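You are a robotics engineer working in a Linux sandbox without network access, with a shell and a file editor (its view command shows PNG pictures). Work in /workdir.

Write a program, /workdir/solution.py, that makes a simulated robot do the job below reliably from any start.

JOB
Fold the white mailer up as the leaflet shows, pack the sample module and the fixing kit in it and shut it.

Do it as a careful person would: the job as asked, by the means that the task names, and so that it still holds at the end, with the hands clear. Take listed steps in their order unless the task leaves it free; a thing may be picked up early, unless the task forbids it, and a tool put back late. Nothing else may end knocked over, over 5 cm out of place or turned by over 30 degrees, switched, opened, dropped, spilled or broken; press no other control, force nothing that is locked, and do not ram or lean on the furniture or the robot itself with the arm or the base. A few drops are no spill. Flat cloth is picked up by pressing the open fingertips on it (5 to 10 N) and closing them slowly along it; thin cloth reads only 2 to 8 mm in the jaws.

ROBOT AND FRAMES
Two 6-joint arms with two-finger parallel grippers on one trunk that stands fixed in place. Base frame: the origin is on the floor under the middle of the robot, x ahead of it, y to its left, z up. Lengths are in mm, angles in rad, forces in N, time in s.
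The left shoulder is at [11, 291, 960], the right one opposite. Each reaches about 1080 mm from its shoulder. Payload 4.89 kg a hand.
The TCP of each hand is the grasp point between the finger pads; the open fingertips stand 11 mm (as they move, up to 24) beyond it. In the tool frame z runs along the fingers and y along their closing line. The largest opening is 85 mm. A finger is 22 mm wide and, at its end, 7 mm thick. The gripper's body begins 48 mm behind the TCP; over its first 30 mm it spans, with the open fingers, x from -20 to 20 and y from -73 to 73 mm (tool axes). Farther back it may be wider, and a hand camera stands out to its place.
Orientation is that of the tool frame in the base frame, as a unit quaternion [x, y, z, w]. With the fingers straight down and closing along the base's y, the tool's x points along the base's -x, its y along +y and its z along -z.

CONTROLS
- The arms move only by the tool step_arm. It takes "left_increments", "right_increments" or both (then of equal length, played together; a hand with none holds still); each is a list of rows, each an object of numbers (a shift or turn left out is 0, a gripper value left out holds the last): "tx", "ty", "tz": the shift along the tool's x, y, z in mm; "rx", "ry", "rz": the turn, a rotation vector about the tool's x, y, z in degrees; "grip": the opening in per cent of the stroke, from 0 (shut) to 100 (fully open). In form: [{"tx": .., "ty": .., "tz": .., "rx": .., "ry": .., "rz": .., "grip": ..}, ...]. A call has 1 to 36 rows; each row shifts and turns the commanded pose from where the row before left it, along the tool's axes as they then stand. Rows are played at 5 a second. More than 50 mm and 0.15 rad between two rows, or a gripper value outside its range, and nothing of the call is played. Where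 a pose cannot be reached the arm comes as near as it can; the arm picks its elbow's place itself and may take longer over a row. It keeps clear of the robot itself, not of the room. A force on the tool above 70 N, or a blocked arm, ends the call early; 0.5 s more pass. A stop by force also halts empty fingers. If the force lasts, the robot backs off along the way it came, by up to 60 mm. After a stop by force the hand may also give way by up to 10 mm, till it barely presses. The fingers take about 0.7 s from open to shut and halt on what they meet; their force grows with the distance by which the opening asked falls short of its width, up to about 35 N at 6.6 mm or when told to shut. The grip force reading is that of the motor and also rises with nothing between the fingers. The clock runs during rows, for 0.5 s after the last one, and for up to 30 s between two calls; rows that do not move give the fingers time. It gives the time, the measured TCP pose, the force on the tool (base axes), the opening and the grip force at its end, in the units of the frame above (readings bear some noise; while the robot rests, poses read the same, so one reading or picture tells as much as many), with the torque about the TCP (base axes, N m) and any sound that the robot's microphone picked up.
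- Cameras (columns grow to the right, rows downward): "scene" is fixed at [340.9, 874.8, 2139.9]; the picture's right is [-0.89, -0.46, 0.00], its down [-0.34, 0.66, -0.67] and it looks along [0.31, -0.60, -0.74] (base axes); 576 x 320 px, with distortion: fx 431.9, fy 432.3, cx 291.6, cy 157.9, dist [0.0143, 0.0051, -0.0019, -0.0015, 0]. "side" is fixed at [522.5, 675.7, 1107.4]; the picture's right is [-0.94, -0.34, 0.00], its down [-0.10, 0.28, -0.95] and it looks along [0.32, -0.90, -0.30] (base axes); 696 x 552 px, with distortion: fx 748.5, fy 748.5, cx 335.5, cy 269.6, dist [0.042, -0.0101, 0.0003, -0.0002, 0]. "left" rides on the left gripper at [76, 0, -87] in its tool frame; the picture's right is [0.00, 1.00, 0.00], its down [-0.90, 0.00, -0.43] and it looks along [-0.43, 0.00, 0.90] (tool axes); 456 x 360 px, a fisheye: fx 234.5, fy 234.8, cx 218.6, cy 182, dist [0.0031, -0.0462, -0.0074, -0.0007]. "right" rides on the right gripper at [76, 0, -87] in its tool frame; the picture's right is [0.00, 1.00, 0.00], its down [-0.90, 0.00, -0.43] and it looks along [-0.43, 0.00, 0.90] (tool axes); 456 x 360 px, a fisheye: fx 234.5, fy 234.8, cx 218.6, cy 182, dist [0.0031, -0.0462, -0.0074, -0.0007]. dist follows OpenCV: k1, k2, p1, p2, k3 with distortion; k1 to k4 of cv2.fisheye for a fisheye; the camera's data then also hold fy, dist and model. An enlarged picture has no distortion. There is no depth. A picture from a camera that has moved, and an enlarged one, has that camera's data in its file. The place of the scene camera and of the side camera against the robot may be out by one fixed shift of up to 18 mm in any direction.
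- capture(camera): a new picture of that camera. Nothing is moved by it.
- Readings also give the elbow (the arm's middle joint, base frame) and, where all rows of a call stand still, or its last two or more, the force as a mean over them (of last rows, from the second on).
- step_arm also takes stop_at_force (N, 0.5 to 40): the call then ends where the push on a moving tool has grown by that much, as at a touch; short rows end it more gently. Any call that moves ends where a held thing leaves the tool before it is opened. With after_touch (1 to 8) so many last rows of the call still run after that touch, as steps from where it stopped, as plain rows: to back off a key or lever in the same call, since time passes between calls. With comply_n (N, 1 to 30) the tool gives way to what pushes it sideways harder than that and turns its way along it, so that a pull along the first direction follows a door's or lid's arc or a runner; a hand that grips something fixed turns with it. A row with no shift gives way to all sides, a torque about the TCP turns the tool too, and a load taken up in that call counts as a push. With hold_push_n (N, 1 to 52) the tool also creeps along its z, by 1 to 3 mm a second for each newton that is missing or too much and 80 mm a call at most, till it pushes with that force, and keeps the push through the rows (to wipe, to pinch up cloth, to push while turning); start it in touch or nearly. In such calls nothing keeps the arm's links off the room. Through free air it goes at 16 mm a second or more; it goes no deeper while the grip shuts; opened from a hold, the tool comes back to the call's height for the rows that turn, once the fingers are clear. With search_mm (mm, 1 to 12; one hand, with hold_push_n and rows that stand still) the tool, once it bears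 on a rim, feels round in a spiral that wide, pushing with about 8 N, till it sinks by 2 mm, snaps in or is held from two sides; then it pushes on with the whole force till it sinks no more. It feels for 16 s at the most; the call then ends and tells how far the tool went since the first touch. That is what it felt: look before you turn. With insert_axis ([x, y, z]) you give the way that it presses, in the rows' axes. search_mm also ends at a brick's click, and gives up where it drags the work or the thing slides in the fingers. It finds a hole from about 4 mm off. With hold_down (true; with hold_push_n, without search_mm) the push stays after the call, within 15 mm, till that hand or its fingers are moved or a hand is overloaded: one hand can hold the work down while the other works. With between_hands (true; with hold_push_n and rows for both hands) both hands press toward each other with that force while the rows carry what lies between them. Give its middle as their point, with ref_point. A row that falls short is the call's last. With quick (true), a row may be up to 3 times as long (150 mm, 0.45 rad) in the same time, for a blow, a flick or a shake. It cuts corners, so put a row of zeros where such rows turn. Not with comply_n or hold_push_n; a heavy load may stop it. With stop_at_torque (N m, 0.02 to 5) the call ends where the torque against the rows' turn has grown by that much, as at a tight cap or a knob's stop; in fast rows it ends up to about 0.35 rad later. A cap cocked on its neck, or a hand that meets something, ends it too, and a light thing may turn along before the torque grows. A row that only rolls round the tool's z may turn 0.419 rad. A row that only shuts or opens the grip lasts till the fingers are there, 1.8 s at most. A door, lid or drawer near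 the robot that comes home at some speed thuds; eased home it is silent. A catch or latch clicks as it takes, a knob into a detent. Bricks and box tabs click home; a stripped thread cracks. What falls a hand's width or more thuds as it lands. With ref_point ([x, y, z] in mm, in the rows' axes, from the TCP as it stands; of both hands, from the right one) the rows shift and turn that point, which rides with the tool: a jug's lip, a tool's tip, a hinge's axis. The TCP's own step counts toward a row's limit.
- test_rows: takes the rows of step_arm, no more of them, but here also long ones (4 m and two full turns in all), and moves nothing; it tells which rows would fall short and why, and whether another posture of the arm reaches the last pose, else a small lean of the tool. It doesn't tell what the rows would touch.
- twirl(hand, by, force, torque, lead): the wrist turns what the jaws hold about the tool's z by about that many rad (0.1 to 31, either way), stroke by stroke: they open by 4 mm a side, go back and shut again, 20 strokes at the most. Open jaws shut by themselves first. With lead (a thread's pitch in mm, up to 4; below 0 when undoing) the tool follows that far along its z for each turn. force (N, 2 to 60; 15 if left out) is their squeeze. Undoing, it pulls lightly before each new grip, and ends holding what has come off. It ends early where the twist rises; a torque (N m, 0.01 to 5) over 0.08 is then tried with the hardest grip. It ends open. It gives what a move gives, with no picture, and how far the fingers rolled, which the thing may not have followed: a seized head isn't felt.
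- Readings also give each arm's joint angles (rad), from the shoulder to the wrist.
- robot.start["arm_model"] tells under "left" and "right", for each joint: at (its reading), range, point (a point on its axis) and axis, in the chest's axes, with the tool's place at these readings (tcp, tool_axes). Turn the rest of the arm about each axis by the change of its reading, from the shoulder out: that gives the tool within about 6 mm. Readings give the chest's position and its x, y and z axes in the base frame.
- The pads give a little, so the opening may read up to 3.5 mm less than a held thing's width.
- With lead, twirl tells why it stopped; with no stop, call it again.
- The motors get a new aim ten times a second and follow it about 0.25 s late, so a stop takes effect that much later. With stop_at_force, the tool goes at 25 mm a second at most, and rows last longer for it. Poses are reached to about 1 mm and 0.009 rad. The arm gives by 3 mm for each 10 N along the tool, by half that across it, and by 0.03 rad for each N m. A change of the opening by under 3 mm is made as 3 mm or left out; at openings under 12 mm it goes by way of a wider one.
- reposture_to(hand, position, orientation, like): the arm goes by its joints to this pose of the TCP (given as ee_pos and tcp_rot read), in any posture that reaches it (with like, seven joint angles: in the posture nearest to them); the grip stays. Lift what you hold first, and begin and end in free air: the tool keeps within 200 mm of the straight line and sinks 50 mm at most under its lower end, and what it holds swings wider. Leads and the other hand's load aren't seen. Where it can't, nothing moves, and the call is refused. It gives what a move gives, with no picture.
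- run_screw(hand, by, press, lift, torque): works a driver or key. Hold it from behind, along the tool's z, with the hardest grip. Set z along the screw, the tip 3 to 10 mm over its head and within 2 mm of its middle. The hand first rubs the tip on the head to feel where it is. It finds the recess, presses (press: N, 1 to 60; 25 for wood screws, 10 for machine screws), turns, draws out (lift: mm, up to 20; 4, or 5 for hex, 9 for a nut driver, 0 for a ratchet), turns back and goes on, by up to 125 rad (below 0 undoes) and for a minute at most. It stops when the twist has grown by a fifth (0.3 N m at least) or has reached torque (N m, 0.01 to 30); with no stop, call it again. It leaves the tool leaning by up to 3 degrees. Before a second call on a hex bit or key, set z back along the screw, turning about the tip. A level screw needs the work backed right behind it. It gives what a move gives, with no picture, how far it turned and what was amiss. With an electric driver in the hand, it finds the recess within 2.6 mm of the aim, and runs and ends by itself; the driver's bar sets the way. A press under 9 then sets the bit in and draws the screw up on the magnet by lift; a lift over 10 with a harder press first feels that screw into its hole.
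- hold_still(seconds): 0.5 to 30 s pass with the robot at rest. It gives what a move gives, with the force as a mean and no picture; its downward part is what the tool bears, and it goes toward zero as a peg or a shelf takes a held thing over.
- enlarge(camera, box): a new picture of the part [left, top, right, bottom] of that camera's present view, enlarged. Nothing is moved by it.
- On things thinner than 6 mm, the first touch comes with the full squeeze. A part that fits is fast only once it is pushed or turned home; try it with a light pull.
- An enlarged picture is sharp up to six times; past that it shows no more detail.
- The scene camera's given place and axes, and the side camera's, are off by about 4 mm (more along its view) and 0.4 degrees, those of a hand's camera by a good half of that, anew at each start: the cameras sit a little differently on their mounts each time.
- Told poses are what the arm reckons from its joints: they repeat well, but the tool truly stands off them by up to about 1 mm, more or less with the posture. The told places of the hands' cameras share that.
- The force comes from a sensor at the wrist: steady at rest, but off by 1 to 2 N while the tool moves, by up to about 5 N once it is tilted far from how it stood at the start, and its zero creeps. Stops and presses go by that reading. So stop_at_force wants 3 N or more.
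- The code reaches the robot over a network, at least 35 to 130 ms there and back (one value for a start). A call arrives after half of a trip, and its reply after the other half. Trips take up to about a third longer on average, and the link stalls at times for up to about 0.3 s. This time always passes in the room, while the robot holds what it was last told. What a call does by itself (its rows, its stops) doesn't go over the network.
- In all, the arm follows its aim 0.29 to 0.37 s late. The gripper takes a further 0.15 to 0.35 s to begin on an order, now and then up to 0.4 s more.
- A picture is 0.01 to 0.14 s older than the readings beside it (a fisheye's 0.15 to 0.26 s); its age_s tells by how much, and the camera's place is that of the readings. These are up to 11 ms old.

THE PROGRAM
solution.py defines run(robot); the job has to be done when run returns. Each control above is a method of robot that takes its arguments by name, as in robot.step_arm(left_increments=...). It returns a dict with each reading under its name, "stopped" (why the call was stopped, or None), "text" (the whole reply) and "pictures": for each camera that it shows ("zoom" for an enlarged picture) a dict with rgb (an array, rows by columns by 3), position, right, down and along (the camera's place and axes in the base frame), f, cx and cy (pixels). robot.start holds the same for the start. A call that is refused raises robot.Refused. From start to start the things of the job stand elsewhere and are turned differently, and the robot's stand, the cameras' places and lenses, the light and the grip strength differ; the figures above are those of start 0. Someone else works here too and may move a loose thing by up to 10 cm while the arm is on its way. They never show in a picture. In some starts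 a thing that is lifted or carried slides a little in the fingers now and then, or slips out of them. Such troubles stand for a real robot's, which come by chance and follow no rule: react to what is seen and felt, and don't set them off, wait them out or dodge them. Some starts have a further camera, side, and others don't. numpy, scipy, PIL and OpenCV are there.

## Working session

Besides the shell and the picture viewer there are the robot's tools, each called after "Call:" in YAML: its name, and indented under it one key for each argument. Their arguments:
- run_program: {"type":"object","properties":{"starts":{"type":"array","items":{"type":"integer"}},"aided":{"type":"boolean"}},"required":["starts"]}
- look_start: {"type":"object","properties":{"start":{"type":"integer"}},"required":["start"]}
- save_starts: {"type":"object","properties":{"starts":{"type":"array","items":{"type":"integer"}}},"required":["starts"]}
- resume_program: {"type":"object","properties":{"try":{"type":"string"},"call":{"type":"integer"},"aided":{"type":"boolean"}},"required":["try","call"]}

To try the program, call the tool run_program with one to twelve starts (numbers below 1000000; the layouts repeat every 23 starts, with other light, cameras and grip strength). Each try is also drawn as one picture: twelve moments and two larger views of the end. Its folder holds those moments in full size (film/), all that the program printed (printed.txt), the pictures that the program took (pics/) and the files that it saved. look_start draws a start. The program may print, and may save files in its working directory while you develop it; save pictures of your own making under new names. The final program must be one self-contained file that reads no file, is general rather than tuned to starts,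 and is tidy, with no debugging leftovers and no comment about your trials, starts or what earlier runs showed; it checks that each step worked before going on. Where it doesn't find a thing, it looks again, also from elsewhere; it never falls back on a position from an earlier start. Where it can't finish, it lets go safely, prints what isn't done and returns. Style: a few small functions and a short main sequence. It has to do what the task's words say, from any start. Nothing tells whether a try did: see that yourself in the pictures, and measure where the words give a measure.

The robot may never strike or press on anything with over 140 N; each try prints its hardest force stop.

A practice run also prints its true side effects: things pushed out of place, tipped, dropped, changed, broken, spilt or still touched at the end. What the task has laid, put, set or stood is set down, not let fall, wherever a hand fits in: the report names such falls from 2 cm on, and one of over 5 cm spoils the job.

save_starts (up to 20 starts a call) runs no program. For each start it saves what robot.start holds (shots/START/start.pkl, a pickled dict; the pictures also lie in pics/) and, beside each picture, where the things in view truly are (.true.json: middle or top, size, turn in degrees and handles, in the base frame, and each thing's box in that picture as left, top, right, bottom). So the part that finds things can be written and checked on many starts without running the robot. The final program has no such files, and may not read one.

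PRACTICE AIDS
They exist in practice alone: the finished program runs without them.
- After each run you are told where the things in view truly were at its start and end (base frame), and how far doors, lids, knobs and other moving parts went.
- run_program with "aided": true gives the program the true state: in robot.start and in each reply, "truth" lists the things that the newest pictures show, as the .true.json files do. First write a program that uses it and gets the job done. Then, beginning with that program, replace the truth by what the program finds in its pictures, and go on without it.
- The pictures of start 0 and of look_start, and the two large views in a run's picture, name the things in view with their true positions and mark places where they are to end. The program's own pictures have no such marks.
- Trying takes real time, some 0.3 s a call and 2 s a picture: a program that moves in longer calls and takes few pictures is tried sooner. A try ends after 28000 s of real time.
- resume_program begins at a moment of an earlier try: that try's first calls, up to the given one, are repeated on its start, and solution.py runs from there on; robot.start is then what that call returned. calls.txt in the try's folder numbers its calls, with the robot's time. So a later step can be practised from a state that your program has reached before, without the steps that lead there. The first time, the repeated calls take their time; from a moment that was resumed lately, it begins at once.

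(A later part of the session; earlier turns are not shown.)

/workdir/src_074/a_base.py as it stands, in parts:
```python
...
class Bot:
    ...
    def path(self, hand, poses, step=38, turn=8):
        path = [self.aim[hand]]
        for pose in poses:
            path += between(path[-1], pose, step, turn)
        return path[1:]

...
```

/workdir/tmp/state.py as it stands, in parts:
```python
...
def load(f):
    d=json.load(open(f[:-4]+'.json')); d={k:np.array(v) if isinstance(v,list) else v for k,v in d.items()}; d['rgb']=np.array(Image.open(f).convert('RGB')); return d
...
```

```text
truly, parts that move: white mailer left front ear turns from 90 (shut) to 0 (open) degrees: -0 at the start, -24.2 to 165.6 on the way, 89.5 at the end; white mailer front wall turns from 90 (shut) to 0 (open) degrees: 0 at the start, 0 to 145.3 on the way, 89.2 at the end; white mailer right front ear turns from 90 (shut) to 0 (open) degrees: -0 at the start, -24.2 to 172 on the way, 89.5 at the end; white mailer left outer wall turns from 90 (shut) to 0 (open) degrees: -0 at the start, -2.2 to 92.5 on the way, 89.6 at the end; white mailer left wall top turns from 90 (shut) to 0 (open) degrees: -0 at the start, -0 to 99.5 on the way, 92.4 at the end; white mailer left inner wall turns from 90 (shut) to 0 (open) degrees: -0 at the start, -0 to 109.5 on the way, 87 at the end; white mailer left back ear turns from 90 (shut) to 0 (open) degrees: 0 at the start, -75.6 to 170.5 on the way, 89.5 at the end; white mailer back wall turns from 90 (shut) to 0 (open) degrees: -0 at the start, -0 to 161.7 on the way, 91.2 at the end
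Trouble with packing the sample module: the fingers came down on the sample module
The mailer is folded, packed and shut.

start 257: the program ran to its end; ended at 708 s after 396 calls; force stops 0; side effects: none; picture: runs/074_start257/film.png
truly, at the start (base frame, mm): white mailer middle [751.0, -179.0, 741.0], turned -104.0 degrees; sample module middle [943.0, 43.0, 752.0], turned 130.0 degrees; white mailer inside top [755.0, -180.0, 743.0], turned -104.0 degrees; fixing kit middle [866.0, -547.0, 749.0], turned -166.0 degrees; white mailer right inner wall middle [701.0, -375.0, 741.0], turned to 0.0 degrees (shut 90.0, open 0.0); white mailer right front ear middle [639.0, -273.0, 741.0], turned to -0.0 degrees (shut 90.0, open 0.0); white mailer right wall top middle [710.0, -341.0, 741.0], turned to 0.0 degrees (shut 90.0, open 0.0); white mailer right outer wall middle [719.0, -306.0, 741.0], turned to -0.0 degrees (shut 90.0, open 0.0); white mailer front wall middle [667.0, -158.0, 741.0], turned to 0.0 degrees (shut 90.0, open 0.0); white mailer right back ear middle [804.0, -315.0, 741.0], turned to 0.0 degrees (shut 90.0, open 0.0); white mailer right lid wing middle [890.0, -328.0, 741.0], turned to 0.0 degrees (shut 90.0, open 0.0); white mailer back wall middle [835.0, -200.0, 741.0], turned to -0.0 degrees (shut 90.0, open 0.0)
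truly, at the end (base frame, mm): white mailer middle [714.0, -60.0, 741.0], turned -89.0 degrees; sample module middle [711.0, -61.0, 755.0], turned 91.0 degrees; white mailer inside top [718.0, -60.0, 743.0], turned -89.0 degrees; fixing kit middle [714.0, -55.0, 776.0], turned -90.0 degrees; white mailer left wall top middle [713.0, 35.0, 806.0], turned to 92.9 degrees (shut 90.0, open 0.0); white mailer right wall top middle [716.0, -155.0, 806.0], turned to 93.0 degrees (shut 90.0, open 0.0); white mailer left front ear middle [683.0, 35.0, 773.0], turned to 89.5 degrees (shut 90.0, open 0.0); white mailer right front ear middle [685.0, -155.0, 773.0], turned to 89.5 degrees (shut 90.0, open 0.0); white mailer left outer wall middle [713.0, 39.0, 774.0], turned to 89.6 degrees (shut 90.0, open 0.0); white mailer right outer wall middle [716.0, -158.0, 774.0], turned to 89.6 degrees (shut 90.0, open 0.0); white mailer left lid wing middle [714.0, 28.0, 781.0], turned to 89.1 degrees (shut 90.0, open 0.0); white mailer right lid wing middle [716.0, -147.0, 781.0], turned to 89.1 degrees (shut 90.0, open 0.0); white mailer left inner wall middle [713.0, 32.0, 774.0], turned to 86.4 degrees (shut 90.0, open 0.0); white mailer right inner wall middle [716.0, -151.0, 774.0], turned to 86.4 degrees (shut 90.0, open 0.0); white mailer left back ear middle [743.0, 36.0, 772.0], turned to 89.5 degrees (shut 90.0, open 0.0); white mailer right back ear middle [745.0, -155.0, 772.0], turned to 89.5 degrees (shut 90.0, open 0.0)
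truly, parts that move: white mailer right inner wall turns from 90 (shut) to 0 (open) degrees: 0 at the start, 0 to 109.6 on the way, 86.4 at the end; white mailer right front ear turns from 90 (shut) to 0 (open) degrees: -0 at the start, -17.8 to 165.6 on the way, 89.5 at the end; white mailer right wall top turns from 90 (shut) to 0 (open) degrees: 0 at the start, 0 to 99.5 on the way, 93 at the end; white mailer right outer wall turns from 90 (shut) to 0 (open) degrees: -0 at the start, -2.2 to 92.5 on the way, 89.6 at the end; white mailer front wall turns from 90 (shut) to 0 (open) degrees: 0 at the start, 0 to 143 on the way, 89.2 at the end; white mailer right back ear turns from 90 (shut) to 0 (open) degrees: 0 at the start, -74.8 to 172 on the way, 89.5 at the end; white mailer right lid wing turns from 90 (shut) to 0 (open) degrees: 0 at the start, -0.5 to 163.3 on the way, 89.1 at the end; white mailer back wall turns from 90 (shut) to 0 (open) degrees: -0 at the start, -0 to 161.4 on the way, 91.1 at the end
The mailer is folded, packed and shut.

start 258: the program ran to its end; ended at 712 s after 390 calls; force stops 0; side effects: none; picture: runs/074_start258/film.png
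truly, at the start (base frame, mm): white mailer middle [748.0, -117.0, 741.0], turned -119.0 degrees; sample module middle [736.0, 232.0, 752.0], turned 58.0 degrees; white mailer inside top [751.0, -119.0, 743.0], turned -119.0 degrees; fixing kit middle [780.0, -526.0, 749.0], turned 64.0 degrees; white mailer right inner wall middle [650.0, -294.0, 741.0], turned to 0.0 degrees (shut 90.0, open 0.0); white mailer right wall top middle [667.0, -263.0, 741.0], turned to 0.0 degrees (shut 90.0, open 0.0); white mailer right outer wall middle [685.0, -231.0, 741.0], turned to -0.0 degrees (shut 90.0, open 0.0); white mailer left front ear middle [730.0, 28.0, 741.0], turned to -0.0 degrees (shut 90.0, open 0.0); white mailer right front ear middle [616.0, -180.0, 741.0], turned to -0.0 degrees (shut 90.0, open 0.0); white mailer right back ear middle [765.0, -262.0, 741.0], turned to 0.0 degrees (shut 90.0, open 0.0); white mailer left inner wall middle [845.0, 60.0, 741.0], turned to 0.0 degrees (shut 90.0, open 0.0); white mailer left wall top middle [828.0, 30.0, 741.0], turned to 0.0 degrees (shut 90.0, open 0.0); white mailer left outer wall middle [811.0, -2.0, 741.0], turned to -0.0 degrees (shut 90.0, open 0.0); white mailer right lid wing middle [845.0, -297.0, 741.0], turned to 0.0 degrees (shut 90.0, open 0.0); white mailer front wall middle [672.0, -75.0, 741.0], turned to 0.0 degrees (shut 90.0, open 0.0)
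truly, at the end (base frame, mm): white mailer middle [718.0, -57.0, 741.0], turned -92.0 degrees; sample module middle [712.0, -64.0, 755.0], turned 88.0 degrees; white mailer inside top [722.0, -57.0, 743.0], turned -92.0 degrees; fixing kit middle [716.0, -58.0, 776.0], turned 88.0 degrees; white mailer left wall top middle [720.0, 38.0, 806.0], turned to 92.6 degrees (shut 90.0, open 0.0); white mailer right wall top middle [715.0, -152.0, 806.0], turned to 90.6 degrees (shut 90.0, open 0.0); white mailer left front ear middle [690.0, 39.0, 773.0], turned to 89.5 degrees (shut 90.0, open 0.0); white mailer right front ear middle [684.0, -151.0, 773.0], turned to 89.5 degrees (shut 90.0, open 0.0); white mailer left outer wall middle [721.0, 42.0, 774.0], turned to 89.6 degrees (shut 90.0, open 0.0); white mailer right outer wall middle [715.0, -155.0, 774.0], turned to 89.6 degrees (shut 90.0, open 0.0); white mailer left lid wing middle [721.0, 31.0, 781.0], turned to 89.1 degrees (shut 90.0, open 0.0); white mailer right lid wing middle [716.0, -144.0, 781.0], turned to 89.1 degrees (shut 90.0, open 0.0); white mailer left inner wall middle [720.0, 35.0, 774.0], turned to 86.8 degrees (shut 90.0, open 0.0); white mailer right inner wall middle [715.0, -148.0, 774.0], turned to 88.8 degrees (shut 90.0, open 0.0); white mailer right back ear middle [744.0, -153.0, 772.0], turned to 89.5 degrees (shut 90.0, open 0.0); white mailer left back ear middle [750.0, 37.0, 772.0], turned to 89.5 degrees (shut 90.0, open 0.0)
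truly, parts that move: white mailer right inner wall turns from 90 (shut) to 0 (open) degrees: 0 at the start, 0 to 100.1 on the way, 88.8 at the end; white mailer right wall top turns from 90 (shut) to 0 (open) degrees: 0 at the start, 0 to 99.1 on the way, 90.6 at the end; white mailer right outer wall turns from 90 (shut) to 0 (open) degrees: -0 at the start, -0.7 to 91.7 on the way, 89.6 at the end; white mailer left front ear turns from 90 (shut) to 0 (open) degrees: -0 at the start, -18.4 to 170.3 on the way, 89.5 at the end; white mailer right front ear turns from 90 (shut) to 0 (open) degrees: -0 at the start, -18.4 to 166.1 on the way, 89.5 at the end; white mailer right back ear turns from 90 (shut) to 0 (open) degrees: 0 at the start, -73.6 to 172 on the way, 89.5 at the end; white mailer left inner wall turns from 90 (shut) to 0 (open) degrees: 0 at the start, 0 to 104 on the way, 86.8 at the end; white mailer left wall top turns from 90 (shut) to 0 (open) degrees: 0 at the start, 0 to 99.3 on the way, 92.6 at the end
The mailer is folded, packed and shut.

start 259: the program ran to its end; ended at 700 s after 380 calls; force stops 0; side effects: none; picture: runs/074_start259/film.png
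truly, at the start (base frame, mm): white mailer middle [805.0, -339.0, 741.0], turned 144.0 degrees; sample module middle [766.0, 71.0, 752.0], turned 78.0 degrees; white mailer inside top [802.0, -342.0, 743.0], turned 144.0 degrees; fixing kit middle [844.0, -679.0, 749.0], turned -167.0 degrees; white mailer right inner wall middle [642.0, -219.0, 741.0], turned to -0.0 degrees (shut 90.0, open 0.0); white mailer right wall top middle [670.0, -240.0, 741.0], turned to -0.0 degrees (shut 90.0, open 0.0); white mailer right front ear middle [759.0, -200.0, 741.0], turned to -0.0 degrees (shut 90.0, open 0.0); white mailer right outer wall middle [699.0, -261.0, 741.0], turned to -0.0 degrees (shut 90.0, open 0.0); white mailer right lid wing middle [614.0, -411.0, 741.0], turned to 0.0 degrees (shut 90.0, open 0.0); white mailer right back ear middle [659.0, -337.0, 741.0], turned to 0.0 degrees (shut 90.0, open 0.0); white mailer tuck flap middle [655.0, -542.0, 741.0], turned to -0.0 degrees (shut 90.0, open 0.0)
truly, at the end (base frame, mm): white mailer middle [769.0, -59.0, 741.0], turned -92.0 degrees; sample module middle [765.0, -58.0, 755.0], turned 86.0 degrees; white mailer inside top [773.0, -60.0, 743.0], turned -92.0 degrees; fixing kit middle [770.0, -61.0, 776.0], turned -92.0 degrees; white mailer right wall top middle [766.0, -155.0, 806.0], turned to 93.2 degrees (shut 90.0, open 0.0); white mailer left wall top middle [773.0, 36.0, 807.0], turned to 87.9 degrees (shut 90.0, open 0.0); white mailer right front ear middle [735.0, -153.0, 773.0], turned to 89.5 degrees (shut 90.0, open 0.0); white mailer left front ear middle [742.0, 37.0, 773.0], turned to 89.5 degrees (shut 90.0, open 0.0); white mailer right outer wall middle [765.0, -158.0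, 774.0], turned to 89.6 degrees (shut 90.0, open 0.0); white mailer left outer wall middle [773.0, 39.0, 774.0], turned to 89.6 degrees (shut 90.0, open 0.0); white mailer right lid wing middle [767.0, -147.0, 780.0], turned to 89.1 degrees (shut 90.0, open 0.0); white mailer right inner wall middle [766.0, -151.0, 774.0], turned to 86.1 degrees (shut 90.0, open 0.0); white mailer left lid wing middle [774.0, 28.0, 780.0], turned to 89.1 degrees (shut 90.0, open 0.0); white mailer left inner wall middle [772.0, 32.0, 775.0], turned to 91.5 degrees (shut 90.0, open 0.0); white mailer right back ear middle [795.0, -156.0, 772.0], turned to 89.5 degrees (shut 90.0, open 0.0); white mailer left back ear middle [802.0, 34.0, 772.0], turned to 89.5 degrees (shut 90.0, open 0.0)
truly, parts that move: white mailer right inner wall turns from 90 (shut) to 0 (open) degrees: -0 at the start, -0 to 100.8 on the way, 86.1 at the end; white mailer right wall top turns from 90 (shut) to 0 (open) degrees: -0 at the start, -0 to 99.2 on the way, 93.2 at the end; white mailer right front ear turns from 90 (shut) to 0 (open) degrees: -0 at the start, -19.8 to 166.8 on the way, 89.5 at the end; white mailer right outer wall turns from 90 (shut) to 0 (open) degrees: -0 at the start, -0.2 to 92.6 on the way, 89.6 at the end; white mailer right lid wing turns from 90 (shut) to 0 (open) degrees: 0 at the start, -0.1 to 160.8 on the way, 89.1 at the end; white mailer right back ear turns from 90 (shut) to 0 (open) degrees: 0 at the start, -74.6 to 172 on the way, 89.5 at the end; white mailer tuck flap turns from 90 (shut) to 0 (open) degrees: -0 at the start, -1 to 128 on the way, 88.3 at the end; white mailer back wall turns from 90 (shut) to 0 (open) degrees: -0 at the start, -0 to 161.4 on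 the way, 91.2 at the end
Trouble with packing the sample module: the fingers came down on the sample module
The mailer is folded, packed and shut.
```

View /workdir/runs/074_start248/film.png

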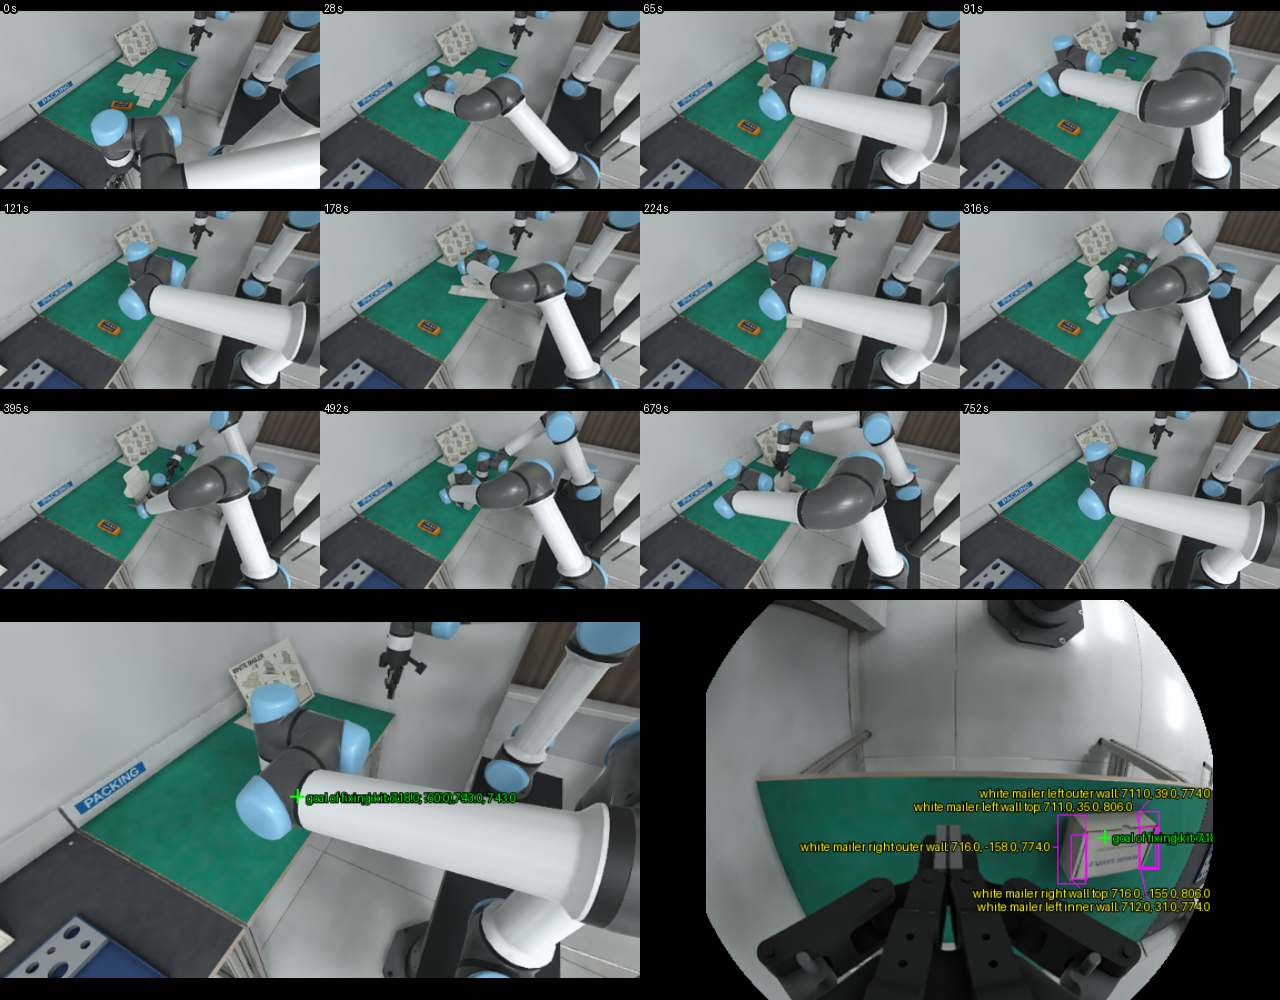

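```bash
cd /workdir && ls runs/074_start248 runs/074_start248/film && cat runs/074_start248/printed.txt | head -40
```

```text
runs/074_start248:
calls.txt
film
film.png
pics
printed.txt
solution.py

runs/074_start248/film:
00_0s.png
01_28s.png
02_65s.png
03_91s.png
04_121s.png
05_178s.png
06_224s.png
07_316s.png
08_395s.png
09_492s.png
10_679s.png
11_752s.png
Trouble with putting the sample module aside: stopped in row 5 (left hand): the held thing left the tool; the commanded pose is now the measured one
Trouble with packing the fixing kit: stopped in row 5 (right hand): the held thing left the tool; the commanded pose is now the measured one
Trouble with shutting the lid: stopped in row 1 (right hand): the held thing left the tool; the commanded pose is now the measured one
The mailer is folded, packed and shut.
```

```bash
cd /workdir && ls runs/074_start248/pics | tail -8 && sed -n '420,1181p' solution.py
```

```text
476_right.json
476_right.png
479_left.json
479_left.png
491_left.json
491_left.png
492_right.json
492_right.png
    bot.outline = FLAT


def find_box(bot):
    """Looks for the box from one lookout after the other. Gives the views in which it was found."""
    shifts = (0, 60, -60, 120, -120)
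    for number in range(len(LOOKOUTS)):
        if number:
            bot.move_both([lookout(bot, hand, number) for hand in HANDS])
        views = look(bot)
        if number:
            bot.move_both([lookout(bot, hand) for hand in HANDS])
        turns = (0, 70, -70) if number else (0,)
        guesses = [Frame(bot.box.origin + (x, y, 0), bot.box.yaw + turn)
                   for turn, x, y in product(turns, shifts, shifts)]
        place, share = locate(views, bot.outline, guesses, 30, 40)
        if share > 0.65:
            bot.box = place
            return views
    raise Trouble("the box was not found")


def confirm_box(bot, hand):
    """Checks with the resting hand's camera that the box is where it is taken to be."""
    place, share = refine(look(bot, [hand]), bot.outline, bot.box)
    require(share > 0.55 and place.near(bot.box, 12, 4), "the box has moved")


def is_clear(views, box, points):
    """Whether the mat shows through most of these points of the box's frame."""
    return shows(views, box.points(points)).mean() > 0.6


# ---------------------------------------------------------------- sliding the flat blank

# Points of the blank as u + v * 1j: its centre of weight, its outermost corners, and its inner corners (nooks)
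# with the way that each one opens.
WEIGHT, WEIGHT_SPREAD = 55j, 145
EXTREMES = np.array([235 + 50j, 235 - 50j, 143 - 110j, 143 + 197j, 75 + 282j])
EXTREMES = np.r_[EXTREMES, -EXTREMES.conj()]
NOOKS = [(155 + 66j, 45), (155 - 66j, -45), (128 + 122j, 5), (95 + 229j, 35)]
NOOKS += [(-place.conjugate(), 180 - way) for place, way in NOOKS]
CLEARED = {"left": WORK_Y + 290, "right": WORK_Y - 520}  # the stretch of the table that is cleared for the blank


def spun(degrees):
    return np.exp(1j * np.radians(degrees))


def can_draw(hand, track):
    """How far along the track the hand gets. Fingertips that are slid away from their shoulder dig into the mat."""
    distance = abs(track - SHOULDERS[hand])
    return np.logical_and.accumulate((distance[..., 1:] < REACH + 70) & (np.diff(distance) < 5), -1)


def pushes(place, heading, edge):
    """Where pushing in each nook would take blanks at these places and headings, the finger's way, and the cost of it.

    The axes of the results are: blank, nook, direction of the push, length of the push.
    """
    nook, opening = (np.array(column)[:, None, None] for column in zip(*NOOKS))
    slant, length = np.linspace(-48, 48, 7)[:, None], np.arange(0, 330, 15)
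    force, arm = -spun(opening + slant), nook - WEIGHT
    rate = (arm.conj() * force).imag / WEIGHT_SPREAD**2 + 1e-9
    turn = np.exp(1j * rate * length / abs(force + 1j * rate * arm))
    place, heading = np.reshape([place, heading], (2, -1, 1, 1, 1))
    weight = place + heading * (WEIGHT + force * (turn - 1) / (1j * rate))
    heading = heading * turn
    place = weight - heading * WEIGHT
    finger = place + heading * nook
    corners = place + heading * EXTREMES.reshape(-1, 1, 1, 1, 1)
    toward_leaflet = np.minimum(corners.real - edge - 365, WORK_Y - 150 - corners.imag).max(0)
    trespasses = (edge + 50 - weight.real, toward_leaflet,
                  CLEARED["right"] - corners.imag.min(0), corners.imag.max(0) - CLEARED["left"])
    safe = np.all([depth <= np.maximum(depth[..., :1] + 2, 0) for depth in trespasses], 0) & (finger.real > edge + 25)
    track = np.concatenate([(finger + 16 * heading * spun(opening))[..., :1], finger], -1)
    allowed = np.logical_and.accumulate(safe & np.any([can_draw(hand, track) for hand in HANDS], 0), -1)
    return place, heading, track, np.where(allowed & (length > 20), 1 + length / 500 + (slant / 100) ** 2, np.inf)


def lid_misfit(place, heading, edge, spare):
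    """By how many mm the blank misses lying with a corner of its lid over the table's edge, with some to spare.

    Both hands have to reach its floor there, and a wrist needs room between the lid's end and its shoulder.
    """
    corner = (place + heading * (-np.sign(heading.real) * 41 + 255j)).real
    weight = (place + heading * WEIGHT).real
    slant = np.degrees(np.arctan2(heading.imag, abs(heading.real)))
    aside = abs(place.imag - WORK_Y)
    reach = np.max([abs(place - shoulder) for shoulder in SHOULDERS.values()], 0)
    room = np.min([abs(place + heading * 520j - shoulder) for shoulder in SHOULDERS.values()], 0)
    misses = (corner - edge + 12, edge + 15 - weight, 3 * (abs(slant - 25) - 20), (aside - 185) / 4.5,
              reach - REACH, 285 - room)
    return sum(np.maximum(miss + spare, 0) for miss in misses)


def plan_push(box, edge):
    """The first of a few pushes that bring the blank to the edge: the hand, its fingertips' way and the blank's."""
    places, headings, tracks, cost = pushes(complex(*box.origin[:2]), spun(box.yaw), edge)
    require(np.isfinite(cost).any(), "the blank is out of reach")
    place, heading, first, plans = places, headings, np.arange(cost.size).reshape(cost.shape), []
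    for _ in range(4):
        place, heading, first, cost = (np.broadcast_to(part, cost.shape)[np.isfinite(cost)]
                                       for part in (place, heading, first, cost))
        if not len(cost) or plans and cost.min() > min(plans)[0]:
            break
        misfit = lid_misfit(place, heading, edge, 25)
        total = cost + misfit / 40 + 3 * (lid_misfit(place, heading, edge, 6) > 0)
        plans.append((total.min(), first[total.argmin()]))
        order = np.argsort(cost + misfit / 300)
        cells = np.round([place.real / 30, place.imag / 40, np.angle(heading, deg=True) / 10]).T @ (1e6, 1e3, 1)
        kept = order[np.sort(np.unique(cells[order], return_index=True)[1])[:200]]
        place, heading, _, further = pushes(place[kept], heading[kept], edge)
        first, cost = first[kept].reshape(-1, 1, 1, 1), cost[kept].reshape(-1, 1, 1, 1) + further
    _, nook, slant, length = np.unravel_index(min(plans)[1], places.shape)
    track = tracks[0, nook, slant, :length + 2]
    hand = min(HANDS, key=lambda hand: (not can_draw(hand, track).all(), abs(track - SHOULDERS[hand]).max()))
    return hand, track, [Frame((place.real, place.imag, TABLE), np.angle(heading, deg=True))
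                         for place, heading in zip(places[0, nook, slant], headings[0, nook, slant])]


def push_along(bot, hand, track, places):
    """Draws the shut fingertips along the mat. They bear on it lightly, else they would climb onto the card."""
    lean = lean_for(hand, track[abs(track - SHOULDERS[hand]).argmax()])
    leaning = Frame((0, 0, TABLE), 0).pose((0, 0, 11 * abs(lean)), (lean.real, lean.imag, 1), (-1, 0, 0))
    start, *poses = (shifted(leaning, (point.real, point.imag, 0)) for point in track)
    bot.move(hand, shifted(start, 120 * UP), shifted(start, 30 * UP))
    confirm_box(bot, OTHER[hand])
    bot.move(hand, shifted(start, 8 * UP))
    unloaded = bot.force(hand)[2]
    require(bot.move(hand, shifted(start, -8 * UP), step=2, stop_at_force=4), "the fingertips did not meet the mat")
    mat = bot.aim[hand].tip[2]
    height = mat - 2 - TABLE
    bot.move(hand, at_height(bot.aim[hand], height))
    for first in range(0, len(poses), 4):
        way, bot.box = [at_height(pose, height) for pose in poses[first:first + 4]], places[first]
        if bot.move(hand, *way, step=8, stop_at_force=20) or bot.pose(hand).tip[2] > mat + 2:
            break
        height += np.clip((bot.force(hand)[2] - unloaded - 6) / 3, -1, 1)
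    bot.move(hand, shifted(bot.aim[hand], 10 * UP), step=5)
    go_rest(bot, hand, shifted(bot.aim[hand], 140 * UP))


def slide_to_edge(bot):
    """Pushes the blank by its inner corners till a corner of its lid lies over the table's edge."""
    for _ in range(10):
        find_box(bot)
        if lid_misfit(complex(*bot.box.origin[:2]), spun(bot.box.yaw), bot.edge, 0) == 0:
            return
        push_along(bot, *plan_push(bot.box, bot.edge))
    raise Trouble("the blank could not be slid to the table's edge")


# ---------------------------------------------------------------- raising the back wall and the front wall

def edge_hand(box):
    """The hand on whose side the box has its nearer end."""
    return "right" if cos(box.yaw) < 0 else "left"


def hold_down(bot, hand, pose):
    """Presses the fingertips on the card at pose and leaves them pressing."""
    bot.move(hand, drawn_back(pose, 110), shifted(pose, 5 * UP))
    bot.play({hand: [bot.aim[hand]] * 7}, hold_push_n=20, hold_down=True, insert_axis=list(pose.axes.T @ -UP))
    require(bot.force(hand)[2] > 10, "the hand found nothing to hold down")


def let_up(bot, hand):
    pose = shifted(bot.aim[hand], 12 * UP)
    go_rest(bot, hand, pose, drawn_back(pose, 130))


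def behind_wall(crease, along, angle, radius, slope):
    """The shut fingers against the outer face of a wall that is raised by angle, the hand rising at slope."""
    gap = 1.4 + 11 * abs(cos(angle - slope))
    tip = (radius * cos(angle) + gap * sin(angle), along, 1.5 + radius * sin(angle) - gap * cos(angle))
    return crease.pose(tip, (cos(slope), 0, sin(slope)), (sin(slope), 0, -cos(slope)))


def sweep(crease, keys):
    """Poses along the arc through keys of (along, angle, radius, slope)."""
    poses = []
    for start, end in zip(keys, keys[1:]):
        count = int(max(abs(end[1] - start[1]) / 6, abs(end[2] - start[2]) / 16)) + 1
        poses += [behind_wall(crease, *key) for key in np.linspace(start, end, count + 1)[1:]]
    return poses


def scoop(bot, hand, crease, under, length):
    """Brings the fingertips from above round the end of an overhanging flap to the pose under it."""
    outside = shifted(under, crease.axes[:, 0] * (length + 25 - (under.tip - crease.origin) @ crease.axes[:, 0]))
    bot.move(hand, shifted(outside, 130 * UP), outside)
    require(not bot.move(hand, under, step=15, stop_at_force=15), "the fingertips did not get under the card")


def raise_back_wall(bot):
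    """Lifts the lid by its overhanging corner and bends the back wall far over, so that it springs back upright."""
    if bot.outline is FLAT:
        slide_to_edge(bot)
    else:
        find_box(bot)
    box = bot.box
    hand = edge_hand(box)
    crease, side = Frame(box.point(0, 54, 0), box.yaw + 90), SIDE[hand]
    keys = [(55 * side, -3, 205, 26), (55 * side, 45, 205, 26), (35 * side, 75, 100, 40), (10 * side, 126, 100, 88),
            (10 * side, 132, 52, 88), (10 * side, 155, 52, 88), (10 * side, 169, 52, 88),
            (10 * side, 120, 52, 82), (10 * side, 70, 52, 35)]
    hold_down(bot, OTHER[hand], box.pose((0, -30, 9.6), (0, -sin(38), cos(38)), (0, -1, 0)))
    confirm_box(bot, hand)
    scoop(bot, hand, crease, behind_wall(crease, *keys[0]), 229)
    bot.outline = BACK_UP
    bot.move(hand, *sweep(crease, keys[:4]))
    let_up(bot, OTHER[hand])
    for stage, seconds in ((keys[3:6], 3), (keys[5:7], 5)):  # the crease needs time to yield
        bot.move(hand, *sweep(crease, stage))
        bot.wait(seconds)
    bot.move(hand, *sweep(crease, keys[6:]))
    go_rest(bot, hand, drawn_back(bot.aim[hand], 120))
    views = find_box(bot)
    require(is_clear(views, bot.box, [(75 * side, v, 0) for v in (95, 110, 125)]), "the back wall does not stand")


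def lid_hold(box, hand, behind=50, height=190, width=0):
    aside = np.array((-SIDE[hand], 0, 0))
    return box.pose((0, behind, height), UP + 0.3 * aside, aside, width)


def carry_by_lid(bot, hand, goal):
    """Takes the lid, which may lean forward, by its faces and sets the box down at goal, noting its way."""
    start = bot.box
    way = [lid_hold(start, hand, *place, 85) for place in ((12, 280), (12, 255), (12, 220), (-15, 207), (-15, 184))]
    bot.move(hand, *way[:2])
    confirm_box(bot, OTHER[hand])
    require(not bot.move(hand, *way[2:], stop_at_force=6), "the fingers came down on the lid")
    bot.move(hand, lid_hold(start, hand), step=8)
    require(bot.has_card(hand), "the lid is not between the fingers")
    for part in np.linspace(0, 1, 4):
        yaw = start.yaw + part * wrap(goal.yaw - start.yaw)
        bot.box = Frame(start.origin + part * (goal.origin - start.origin), yaw)
        bot.move(hand, shifted(lid_hold(bot.box, hand), 35 * UP))
    bot.move(hand, shifted(lid_hold(goal, hand), 3 * UP), stop_at_force=3)
    bot.move(hand, bot.aim[hand]._replace(width=85))
    go_rest(bot, hand, at_height(bot.aim[hand], 280))


def raise_front_wall(bot):
    """Turns the box till one end of its front wall lies over the table's edge, and bends that wall far over."""
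    find_box(bot)
    hand = edge_hand(bot.box)
    side = SIDE[hand]
    goal = Frame((bot.edge + 70, WORK_Y, TABLE), -90 + 25 * side)
    for _ in range(2):
        if not bot.box.near(goal, 14, 6):
            carry_by_lid(bot, hand, goal)
            find_box(bot)
    box = bot.box
    require(box.near(goal, 14, 6), "the front wall does not lie over the table's edge")
    crease = Frame(box.point(0, -54, 0), box.yaw - 90)
    keys = [(-55 * side, -10, 48, 30), (-55 * side, 70, 50, 30), (-55 * side, 124, 50, 55), (-45 * side, 152, 50, 72),
            (-45 * side, 120, 50, 60), (-45 * side, 65, 50, 35)]
    hold_down(bot, OTHER[hand], box.pose((55 * side, 27, 8), (1.1 * side, -0.1, 1), (0, -1, 0)))
    confirm_box(bot, hand)
    scoop(bot, hand, crease, behind_wall(crease, *keys[0]), 65)
    bot.outline = ENDS_UP
    bot.move(hand, *sweep(crease, keys[:4]))
    bot.wait(4)
    bot.move(hand, *sweep(crease, keys[3:]))
    bot.move(hand, drawn_back(bot.aim[hand], 60))
    let_up(bot, OTHER[hand])
    go_rest(bot, hand)
    views = find_box(bot)
    require(is_clear(views, bot.box, [(u * side, -92, 0) for u in (90, 110, 130)]), "the front wall does not stand")


# ---------------------------------------------------------------- folding the sides, while one hand has the front wall

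def from_side(box, hand, tip, slope, width=0, swing=0):
    """The hand at its own side of the box, rising at slope. The first figure of tip counts outward from the middle."""
    side = -SIDE[hand]
    wrist = (side * cos(slope) * cos(swing), cos(slope) * sin(swing), sin(slope))
    return box.pose((side * tip[0], *tip[1:]), wrist, (side * sin(swing), -cos(swing), 0), width)


def beside(box, hand):
    return from_side(box, hand, (215, -60, 170), 45)


def on_side(hand, points):
    """Points of the box's frame at this hand's side."""
    return np.multiply(points, (-SIDE[hand], 1, 1))


def front_hold(box, hand, width=0, lean=15):
    """Where a hand takes the front wall by its faces, away from the other hand's side."""
    along, aside = np.array((0, -sin(lean), cos(lean))), np.array((-SIDE[hand], 0, 0))
    return box.pose((0, -54, 1.5) + 45 * aside + 14 * along, along + 0.2 * aside, aside, width)
< truncated lines 305-443 >
..."the fingers did not get under the side wall")
    bot.move(hand, *up, step=14)
    upright_wall = leading_finger(box, hand, 0.8, -15, 50, 40, 0)
    touched = bot.move(hand, shifted(upright_wall, 12 * side * box.axes[:, 0]), step=2, stop_at_force=4)
    offset = (bot.aim[hand].tip - upright_wall.tip) @ box.axes[:, 0]
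    bot.move(hand, *away, beside(box, hand), step=30)
    risen = is_clear(look(bot, [hand]), box, on_side(hand, [(215, v, 0) for v in (-35, -20, -5)]))
    require(touched and risen, "the side wall has not risen")
    if abs(offset) > 2.2:
        bot.box = Frame(box.point(offset, 0, 0), box.yaw)
        regrip(bot)


def roll_side_wall(bot, hand):
    """Rolls the inner wall over the ears, pinches it to the outer wall and presses its tabs into their slots."""
    hold_for(bot, hand, lean=0)
    box = bot.box
    lift = [(150, -15, 55, 40, 0), (100, -15, 55, 40, 0), (75, -15, 82, 40, 0),
            (50, -15, 98, 40, 24), (25, -15, 107, 40, 48)]
    over = [(5, -10, 110, 45, 48), (-18, -5, 105, 55, 48), (-36, -5, 92, 65, 48)]
    if bot.retrying:  # the wall may be curled by now, and the outer finger has to stand it up
        over = [(25, -15, 107, 40, 85), (-18, -5, 105, 46, 85), (-36, -5, 92, 55, 72)]
    down = [(-43, -5, 72, 75, 48), (-44, -5, 55, 85, 48), (-43, -5, 36, 90, 48)]
    lift, over, down = ([leading_finger(box, hand, *key) for key in keys] for keys in (lift, over, down))
    bot.move(hand, lift[0])
    bot.move(hand, *lift[1:], step=14)
    bot.move(hand, *over, step=10)
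    bot.move(hand, *down, step=8)
    bot.move(hand, leading_finger(box, hand, -28, -5, 15, 90, 31), step=4)
    bot.move(hand, leading_finger(box, hand, -14, -5, 19, 90, 17), step=3)
    bot.move(hand, from_side(box, hand, (95, -5, 22), 90, 12), step=1)
    bot.move(hand, from_side(box, hand, (95, -5, 22), 90, 7))
    bot.move(hand, from_side(box, hand, (95, -5, 13), 90, 7), step=1)
    bot.move(hand, from_side(box, hand, (93, -5, 13), 90, 30))
    ridge = from_side(box, hand, (93, -5, 70), 90)
    bot.move(hand, at_height(bot.aim[hand], 95))
    bot.move(hand, at_height(ridge, 95))
    require(not bot.move(hand, at_height(ridge, 72), stop_at_force=10), "the inner wall has not stayed down")
    bot.play({hand: [ridge] * 20}, hold_push_n=22)
    bot.move(hand, at_height(ridge, 150))
    require(bot.clicked, "the side wall's tabs did not click home")
    bot.clicked, bot.outline = False, tray_shape


def lock_first_wall(bot):
    """The right wall fits over its ears only while the front wall and the back wall stand upright."""
    lean_lid_back(bot, -28, lean=0)
    roll_side_wall(bot, "right")


# ---------------------------------------------------------------- moving the contents

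# level: the height at which it lies in the box; depth: how far down its sides the fingers may reach there
Item = namedtuple("Item", "name hand colour size level depth")
MODULE = Item("sample module", "left", "orange", (142, 54, 24), 2.8, 12)
KIT = Item("fixing kit", "right", "blue", (80, 38, 18), 26.8, 14)


def spot_item(bot, item):
    """Roughly where the item's colour shows on the table, from one lookout after the other."""
    xs, ys = np.arange(bot.edge, bot.edge + 600, 4), np.arange(*bot.ends, 4)
    for number in range(len(LOOKOUTS)):
        bot.move_both([lookout(bot, hand, number, 85 * (hand == item.hand)) for hand in HANDS])
        seen = table_map(look(bot, HANDS, item.colour), xs, ys, item.size[2] / 2)
        if number:
            bot.move_both([lookout(bot, hand) for hand in HANDS])
        count, _, sizes, middles = cv2.connectedComponentsWithStats(seen)
        if count > 1 and sizes[1:, 4].max() > 40:
            column, row = middles[1 + sizes[1:, 4].argmax()]
            return Frame((xs[0] + 4 * row, ys[0] + 4 * column, TABLE), 180)
    raise Trouble(f"the {item.name} was not found")


def see_item(bot, item, guess, reach, turn):
    """The item's place near the guess, as the camera of its hand sees it."""
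    views, shape = look(bot, [item.hand], item.colour), block_shape(*item.size)
    place = search(views, shape, search(views, shape, guess, reach, turn), 12, 8)
    place, share = refine(views, shape, place)
    require(share > 0.45, f"the {item.name} is not where it was looked for")
    return place


def grasp(item, place):
    """The item's place, counted toward the camera's side, and the wrist's direction in it, which leans to reach far."""
    middle = complex(*place.origin[:2])
    if cos(place.yaw - np.angle(SHOULDERS[item.hand] - middle, deg=True) + 20 * SIDE[item.hand]) < 0:
        place = Frame(place.origin, place.yaw + 180)
    lean = 1.4 * lean_for(item.hand, middle) / spun(place.yaw)
    return place, (np.clip(lean.real, 0, 0.6), np.clip(lean.imag, -0.2, 0.2), 1)


def item_hold(item, place, wrist, spare):
    """The hand across the item near its top, opened by spare more than the item is wide."""
    return place.pose((0, 0, item.size[2] - item.depth), wrist, (1, 0, 0), item.size[1] + spare)


def has_item(bot, item):
    return bot.aim[item.hand].width < item.size[1] - 3 and abs(bot.width(item.hand) - item.size[1]) < 4.5


def pick(bot, item, place):
    """Looks at the item from above till the hand is over it, and grips it. Gives the wrist's direction."""
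    hand = item.hand
    for _ in range(4):
        above, wrist = grasp(item, place)
        bot.move(hand, at_height(item_hold(item, above, wrist, 28), 110))
        place, wrist = grasp(item, see_item(bot, item, above, 135, 88))
        if place.near(above, 15, 12):
            break
    opened = item_hold(item, place, wrist, 28)
    bot.move(hand, shifted(opened, 25 * UP))
    require(not bot.move(hand, opened, stop_at_force=6), f"the fingers came down on the {item.name}")
    bot.move(hand, item_hold(item, place, wrist, -6))
    require(has_item(bot, item), f"the {item.name} is not between the fingers")
    return wrist


def set_down(bot, item, there):
    """Lowers the item till it touches, about at there, and lets go of it."""
    hand = item.hand
    require(has_item(bot, item), f"the {item.name} has slipped from the fingers")
    bot.move(hand, shifted(there, -5 * UP), stop_at_force=4)
    require(bot.aim[hand].tip[2] < there.tip[2] + 15, f"the {item.name} met something on its way down")
    bot.move(hand, bot.aim[hand]._replace(width=item.size[1] + 8))
    bot.move(hand, shifted(bot.aim[hand], 60 * UP), step=20)
    go_rest(bot, hand, at_height(bot.aim[hand], 200))


def carry(bot, item, there):
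    """Carries the item close above the table till it is over there."""
    bot.move(item.hand, shifted(bot.aim[item.hand], 15 * UP), shifted(there, 15 * UP), step=25)
    require(has_item(bot, item), f"the {item.name} has slipped from the fingers")


def put_aside(bot, item):
    """Sets the item down beside the stretch of the table that the blank needs, unless it lies there."""
    side, bound = SIDE[item.hand], CLEARED[item.hand]
    aside = Frame((bot.edge + 200, bound + side * (item.size[1] / 2 + 25), TABLE), 180)
    place = spot_item(bot, item)
    if side * (place.origin[1] - bound) < item.size[0] / 2 + 10:
        there = item_hold(item, aside, pick(bot, item, place), -6)
        carry(bot, item, there)
        set_down(bot, item, there)
        require(spot_item(bot, item).near(aside, 50, 360), f"the {item.name} does not lie where it was put")


def is_inside(box, place):
    u, v, _ = (place.origin - box.origin) @ box.axes
    return abs(u) < 95 and abs(v) < 60


def pack(bot, item):
    """Brings the item to the box's side, lifts it over the wall and sets it down inside."""
    hand = item.hand
    free_hands(bot)
    find_box(bot)
    box, place = bot.box, spot_item(bot, item)
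    if is_inside(box, place):
        return
    wrist, yaw = pick(bot, item, place), box.yaw + 90 + 90 * SIDE[hand]
    near = item_hold(item, Frame(box.point(-220 * SIDE[hand], 0, 0), yaw), wrist, -6)
    inside = item_hold(item, Frame(box.point(0, 0, item.level), yaw), wrist, -6)
    carry(bot, item, near)
    try:
        confirm_box(bot, OTHER[hand])
        bot.move(hand, at_height(near, 105), at_height(inside, 105), at_height(inside, 90))
        set_down(bot, item, inside)
    except Trouble:
        if has_item(bot, item):
            height = bot.aim[hand].tip[2] - TABLE + 15
            bot.move(hand, at_height(bot.aim[hand], height), at_height(near, height))
            set_down(bot, item, near)
        raise
    require(is_inside(box, spot_item(bot, item)), f"the {item.name} is not in the box")


# ---------------------------------------------------------------- shutting the lid

def lid_edge(lid):
    """The crease between the lid and the tuck flap, with the lid so many degrees forward of upright."""
    return np.array((0, 56, 66.5)) + 104.6 * along_lid(lid)


def flap_hold(box, hand, lid=0, flap=0, width=0, press=4):
    """Where a hand takes the tuck flap by its faces, pressing the box down through the lid."""
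    along, aside = along_lid(lid + flap), np.array((-SIDE[hand], 0, 0))
    tip = lid_edge(lid) - press * along_lid(lid) + 18 * along
    return box.pose(tip, along + {"left": 0.6, "right": 0.3}[hand] * aside, aside, width)


def hold_flap(bot, hand):
    """Has this hand hold the lid upright by its tuck flap."""
    if bot.holder == hand:
        return
    free_hands(bot)
    find_box(bot)
    opened = shifted(flap_hold(bot.box, hand, width=85), bot.box.axes @ (0, 30, -4))
    bot.move(hand, shifted(opened, 110 * UP), shifted(opened, 65 * UP))
    confirm_box(bot, OTHER[hand])
    require(not bot.move(hand, opened, stop_at_force=6), "the fingers came down on the tuck flap")
    bot.move(hand, flap_hold(bot.box, hand, press=0), step=6)
    require(bot.has_card(hand), "the tuck flap is not between the fingers")
    bot.move(hand, flap_hold(bot.box, hand))
    bot.holder = hand


def fold_wing(bot, hand):
    hold_flap(bot, OTHER[hand])
    bot.move(hand, from_side(bot.box, hand, (215, 0, 200), 32))
    fold_round(bot, hand, (87, 56, 125), 1, 25, seconds=1)
    bot.move(hand, from_side(bot.box, hand, (200, 30, 210), 60))
    views = look(bot, [hand])
    go_rest(bot, hand)
    unfolded = on_side(hand, [(u, 56, 125) for u in (120, 127, 134)])
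    require(is_clear(views, bot.box, unfolded), "the wing still sticks out")


def fold_flap(bot, hand):
    """Rolls the tuck flap over, but not for good: its spring is what keeps the lid shut."""
    hold_flap(bot, hand)
    for start, end in (((0, 0), (-10, 95)), ((-10, 95), (33, 52))):
        bot.move(hand, *[flap_hold(bot.box, hand, *angles) for angles in np.linspace(start, end, 16)])
        bot.wait(2)
        require(bot.has_card(hand), "the tuck flap has slipped from the fingers")
    bot.holder = None
    bot.move(hand, flap_hold(bot.box, hand, 20, 52, 40, press=0))
    go_rest(bot, hand, drawn_back(bot.aim[hand], 90))


def astride(box, hand, back, front):
    """The hand with the inner edges of its two fingertips at these points."""
    span = back - front
    return box.pose((back + front) / 2, np.cross((1, 0, 0), span), (-SIDE[hand], 0, 0), np.linalg.norm(span))


def on_lid(lid):
    """The point of the lid's outer face on which a fingertip presses."""
    return lid_edge(lid) - min(8 + lid / 2, 30) * along_lid(lid) + 1.4 * along_lid(lid - 90)


def on_flap(lid, flap):
    return lid_edge(lid) + 30 * along_lid(lid + flap) + 1.4 * along_lid(lid + flap - 90)


def shut_lid(bot, hand):
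    """One fingertip on the lid and one on the tuck flap bring the flap in; then the first presses the lid home."""
    find_box(bot)
    box = bot.box
    over = astride(box, hand, np.array((0, 58, 195)), np.array((0, 0, 195)))
    tuck = [astride(box, hand, on_lid(lid), on_flap(lid, flap))._replace(width=28)
            for lid, flap in ((28, 110), (38, 120), (47, 126), (55, 127), (62, 125), (69, 120))]
    press = [astride(box, hand, on_lid(lid), on_lid(lid) - 60 * along_lid(-75)) for lid in (76, 84, 93)]
    bot.move(hand, shifted(over, 70 * UP), shifted(over, 30 * UP))
    confirm_box(bot, OTHER[hand])
    bot.move(hand, over)
    bot.move(hand, astride(box, hand, np.array((0, 44, 158)), on_flap(20, 92)), *tuck[:2], step=10, turn=6)
    bot.move(hand, *tuck[2:4], step=8, turn=6, loose=True)
    blocked = bot.move(hand, *tuck[4:], step=6, turn=4, loose=True, stop_at_force=12)
    require(not blocked, "the tuck flap has met the front wall")
    require(not bot.move(hand, *press, step=6, turn=4, loose=True, stop_at_force=30), "the lid is blocked")
    bot.wait(6)
    bot.move(hand, shifted(bot.aim[hand], 15 * UP), step=4)
    go_rest(bot, hand, shifted(bot.aim[hand], 130 * UP))
    bot.wait(3)
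    views = find_box(bot)
    ajar = [(u, v, 78) for u in (-92, 92) for v in (-45, -35, -25)]
    require(is_clear(views, bot.box, ajar), "the lid has not stayed shut")


# ---------------------------------------------------------------- the job

STEPS = [
    ("finding the table and the blank", survey),
    ("putting the sample module aside", put_aside, MODULE),
    ("putting the fixing kit aside", put_aside, KIT),
    ("raising the back wall", raise_back_wall),
    ("raising the front wall", raise_front_wall),
    ("setting the box square", bring_to_workplace),
    ("leaning the lid back", lean_lid_back, -3),
    ("folding the right ears in", fold_ears, "right"),
    ("folding the left ears in", fold_ears, "left"),
    ("raising the left wall", raise_side_wall, "left"),
    ("raising the right wall", raise_side_wall, "right"),
    ("locking the right wall", lock_first_wall),
    ("locking the left wall", roll_side_wall, "left"),
    ("packing the sample module", pack, MODULE),
    ("packing the fixing kit", pack, KIT),
    ("folding the right wing", fold_wing, "right"),
    ("folding the left wing", fold_wing, "left"),
    ("folding the tuck flap", fold_flap, "right"),
    ("shutting the lid", shut_lid, "right"),
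]


def stand_back(bot):
    """Takes the hands out of the work, all but one that still has hold of the box."""
    if bot.holder and not bot.has_card(bot.holder):
        bot.holder = None
    for hand in HANDS:
        if hand != bot.holder:
            try:
                withdraw(bot, hand)
            except Trouble as trouble:
                print(f"Drawing the {hand} hand back: {trouble}")


def attempt(bot, name, step, *arguments):
    """Tries a step up to three times and tells whether it worked."""
    for number in range(3):
        bot.retrying = number > 0
        try:
            step(bot, *arguments)
            return True
        except Trouble as trouble:
            print(f"Trouble with {name}: {trouble}")
            stand_back(bot)
    return False


def run(robot):
    bot = Bot(robot)
    for number, step in enumerate(STEPS):
        if not attempt(bot, *step):
            bot.holder = None
            stand_back(bot)
            print("Not done:", ", ".join(name for name, *_ in STEPS[number:]))
            return
    print("The mailer is folded, packed and shut.")
```

```bash
cd /workdir && cat > tmp/ends.py <<'E'
import sys,glob,json,numpy as np,cv2,os
sys.path.insert(0,'/workdir')
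run=sys.argv[1]
tiles=[]
for d in sorted(glob.glob(f'runs/{run}_start*')):
    row=[]
    for h in ('left','right'):
        f=sorted(glob.glob(f'{d}/pics/*_{h}.png'))[-1]
        im=cv2.imread(f)
        c=json.load(open(f[:-4]+'.json'))
        # the box is near (edge+120,-60,775)
        import solution as S
        pos=np.array(c['position']);ax=np.column_stack([c[a] for a in('right','down','along')])
        best=None
        ex=pos[0]
        p=np.array([ex+76+70+120, -60, 775.])
        l=(p-pos)@ax;r=np.hypot(l[0],l[1]);a=np.arctan2(r,l[2])
        u=c['cx']+c['f']*a*l[0]/r;v=c['cy']+c['f']*a*l[1]/r
        M=np.float32([[2.6,0,160-2.6*u],[0,2.6,150-2.6*v]])
        t=cv2.warpAffine(im,M,(320,300),flags=cv2.INTER_CUBIC)
        cv2.putText(t,d[-3:]+h[0],(4,16),0,0.5,(0,255,255),1)
        row.append(t)
    tiles.append(np.hstack(row))
while len(tiles)%3: tiles.append(tiles[0]*0)
cv2.imwrite(f'tmp/ends_{run}.png',np.vstack([np.hstack(tiles[i:i+3]) for i in range(0,len(tiles),3)]))
E
python tmp/ends.py 074
```

```text
(no output)
```

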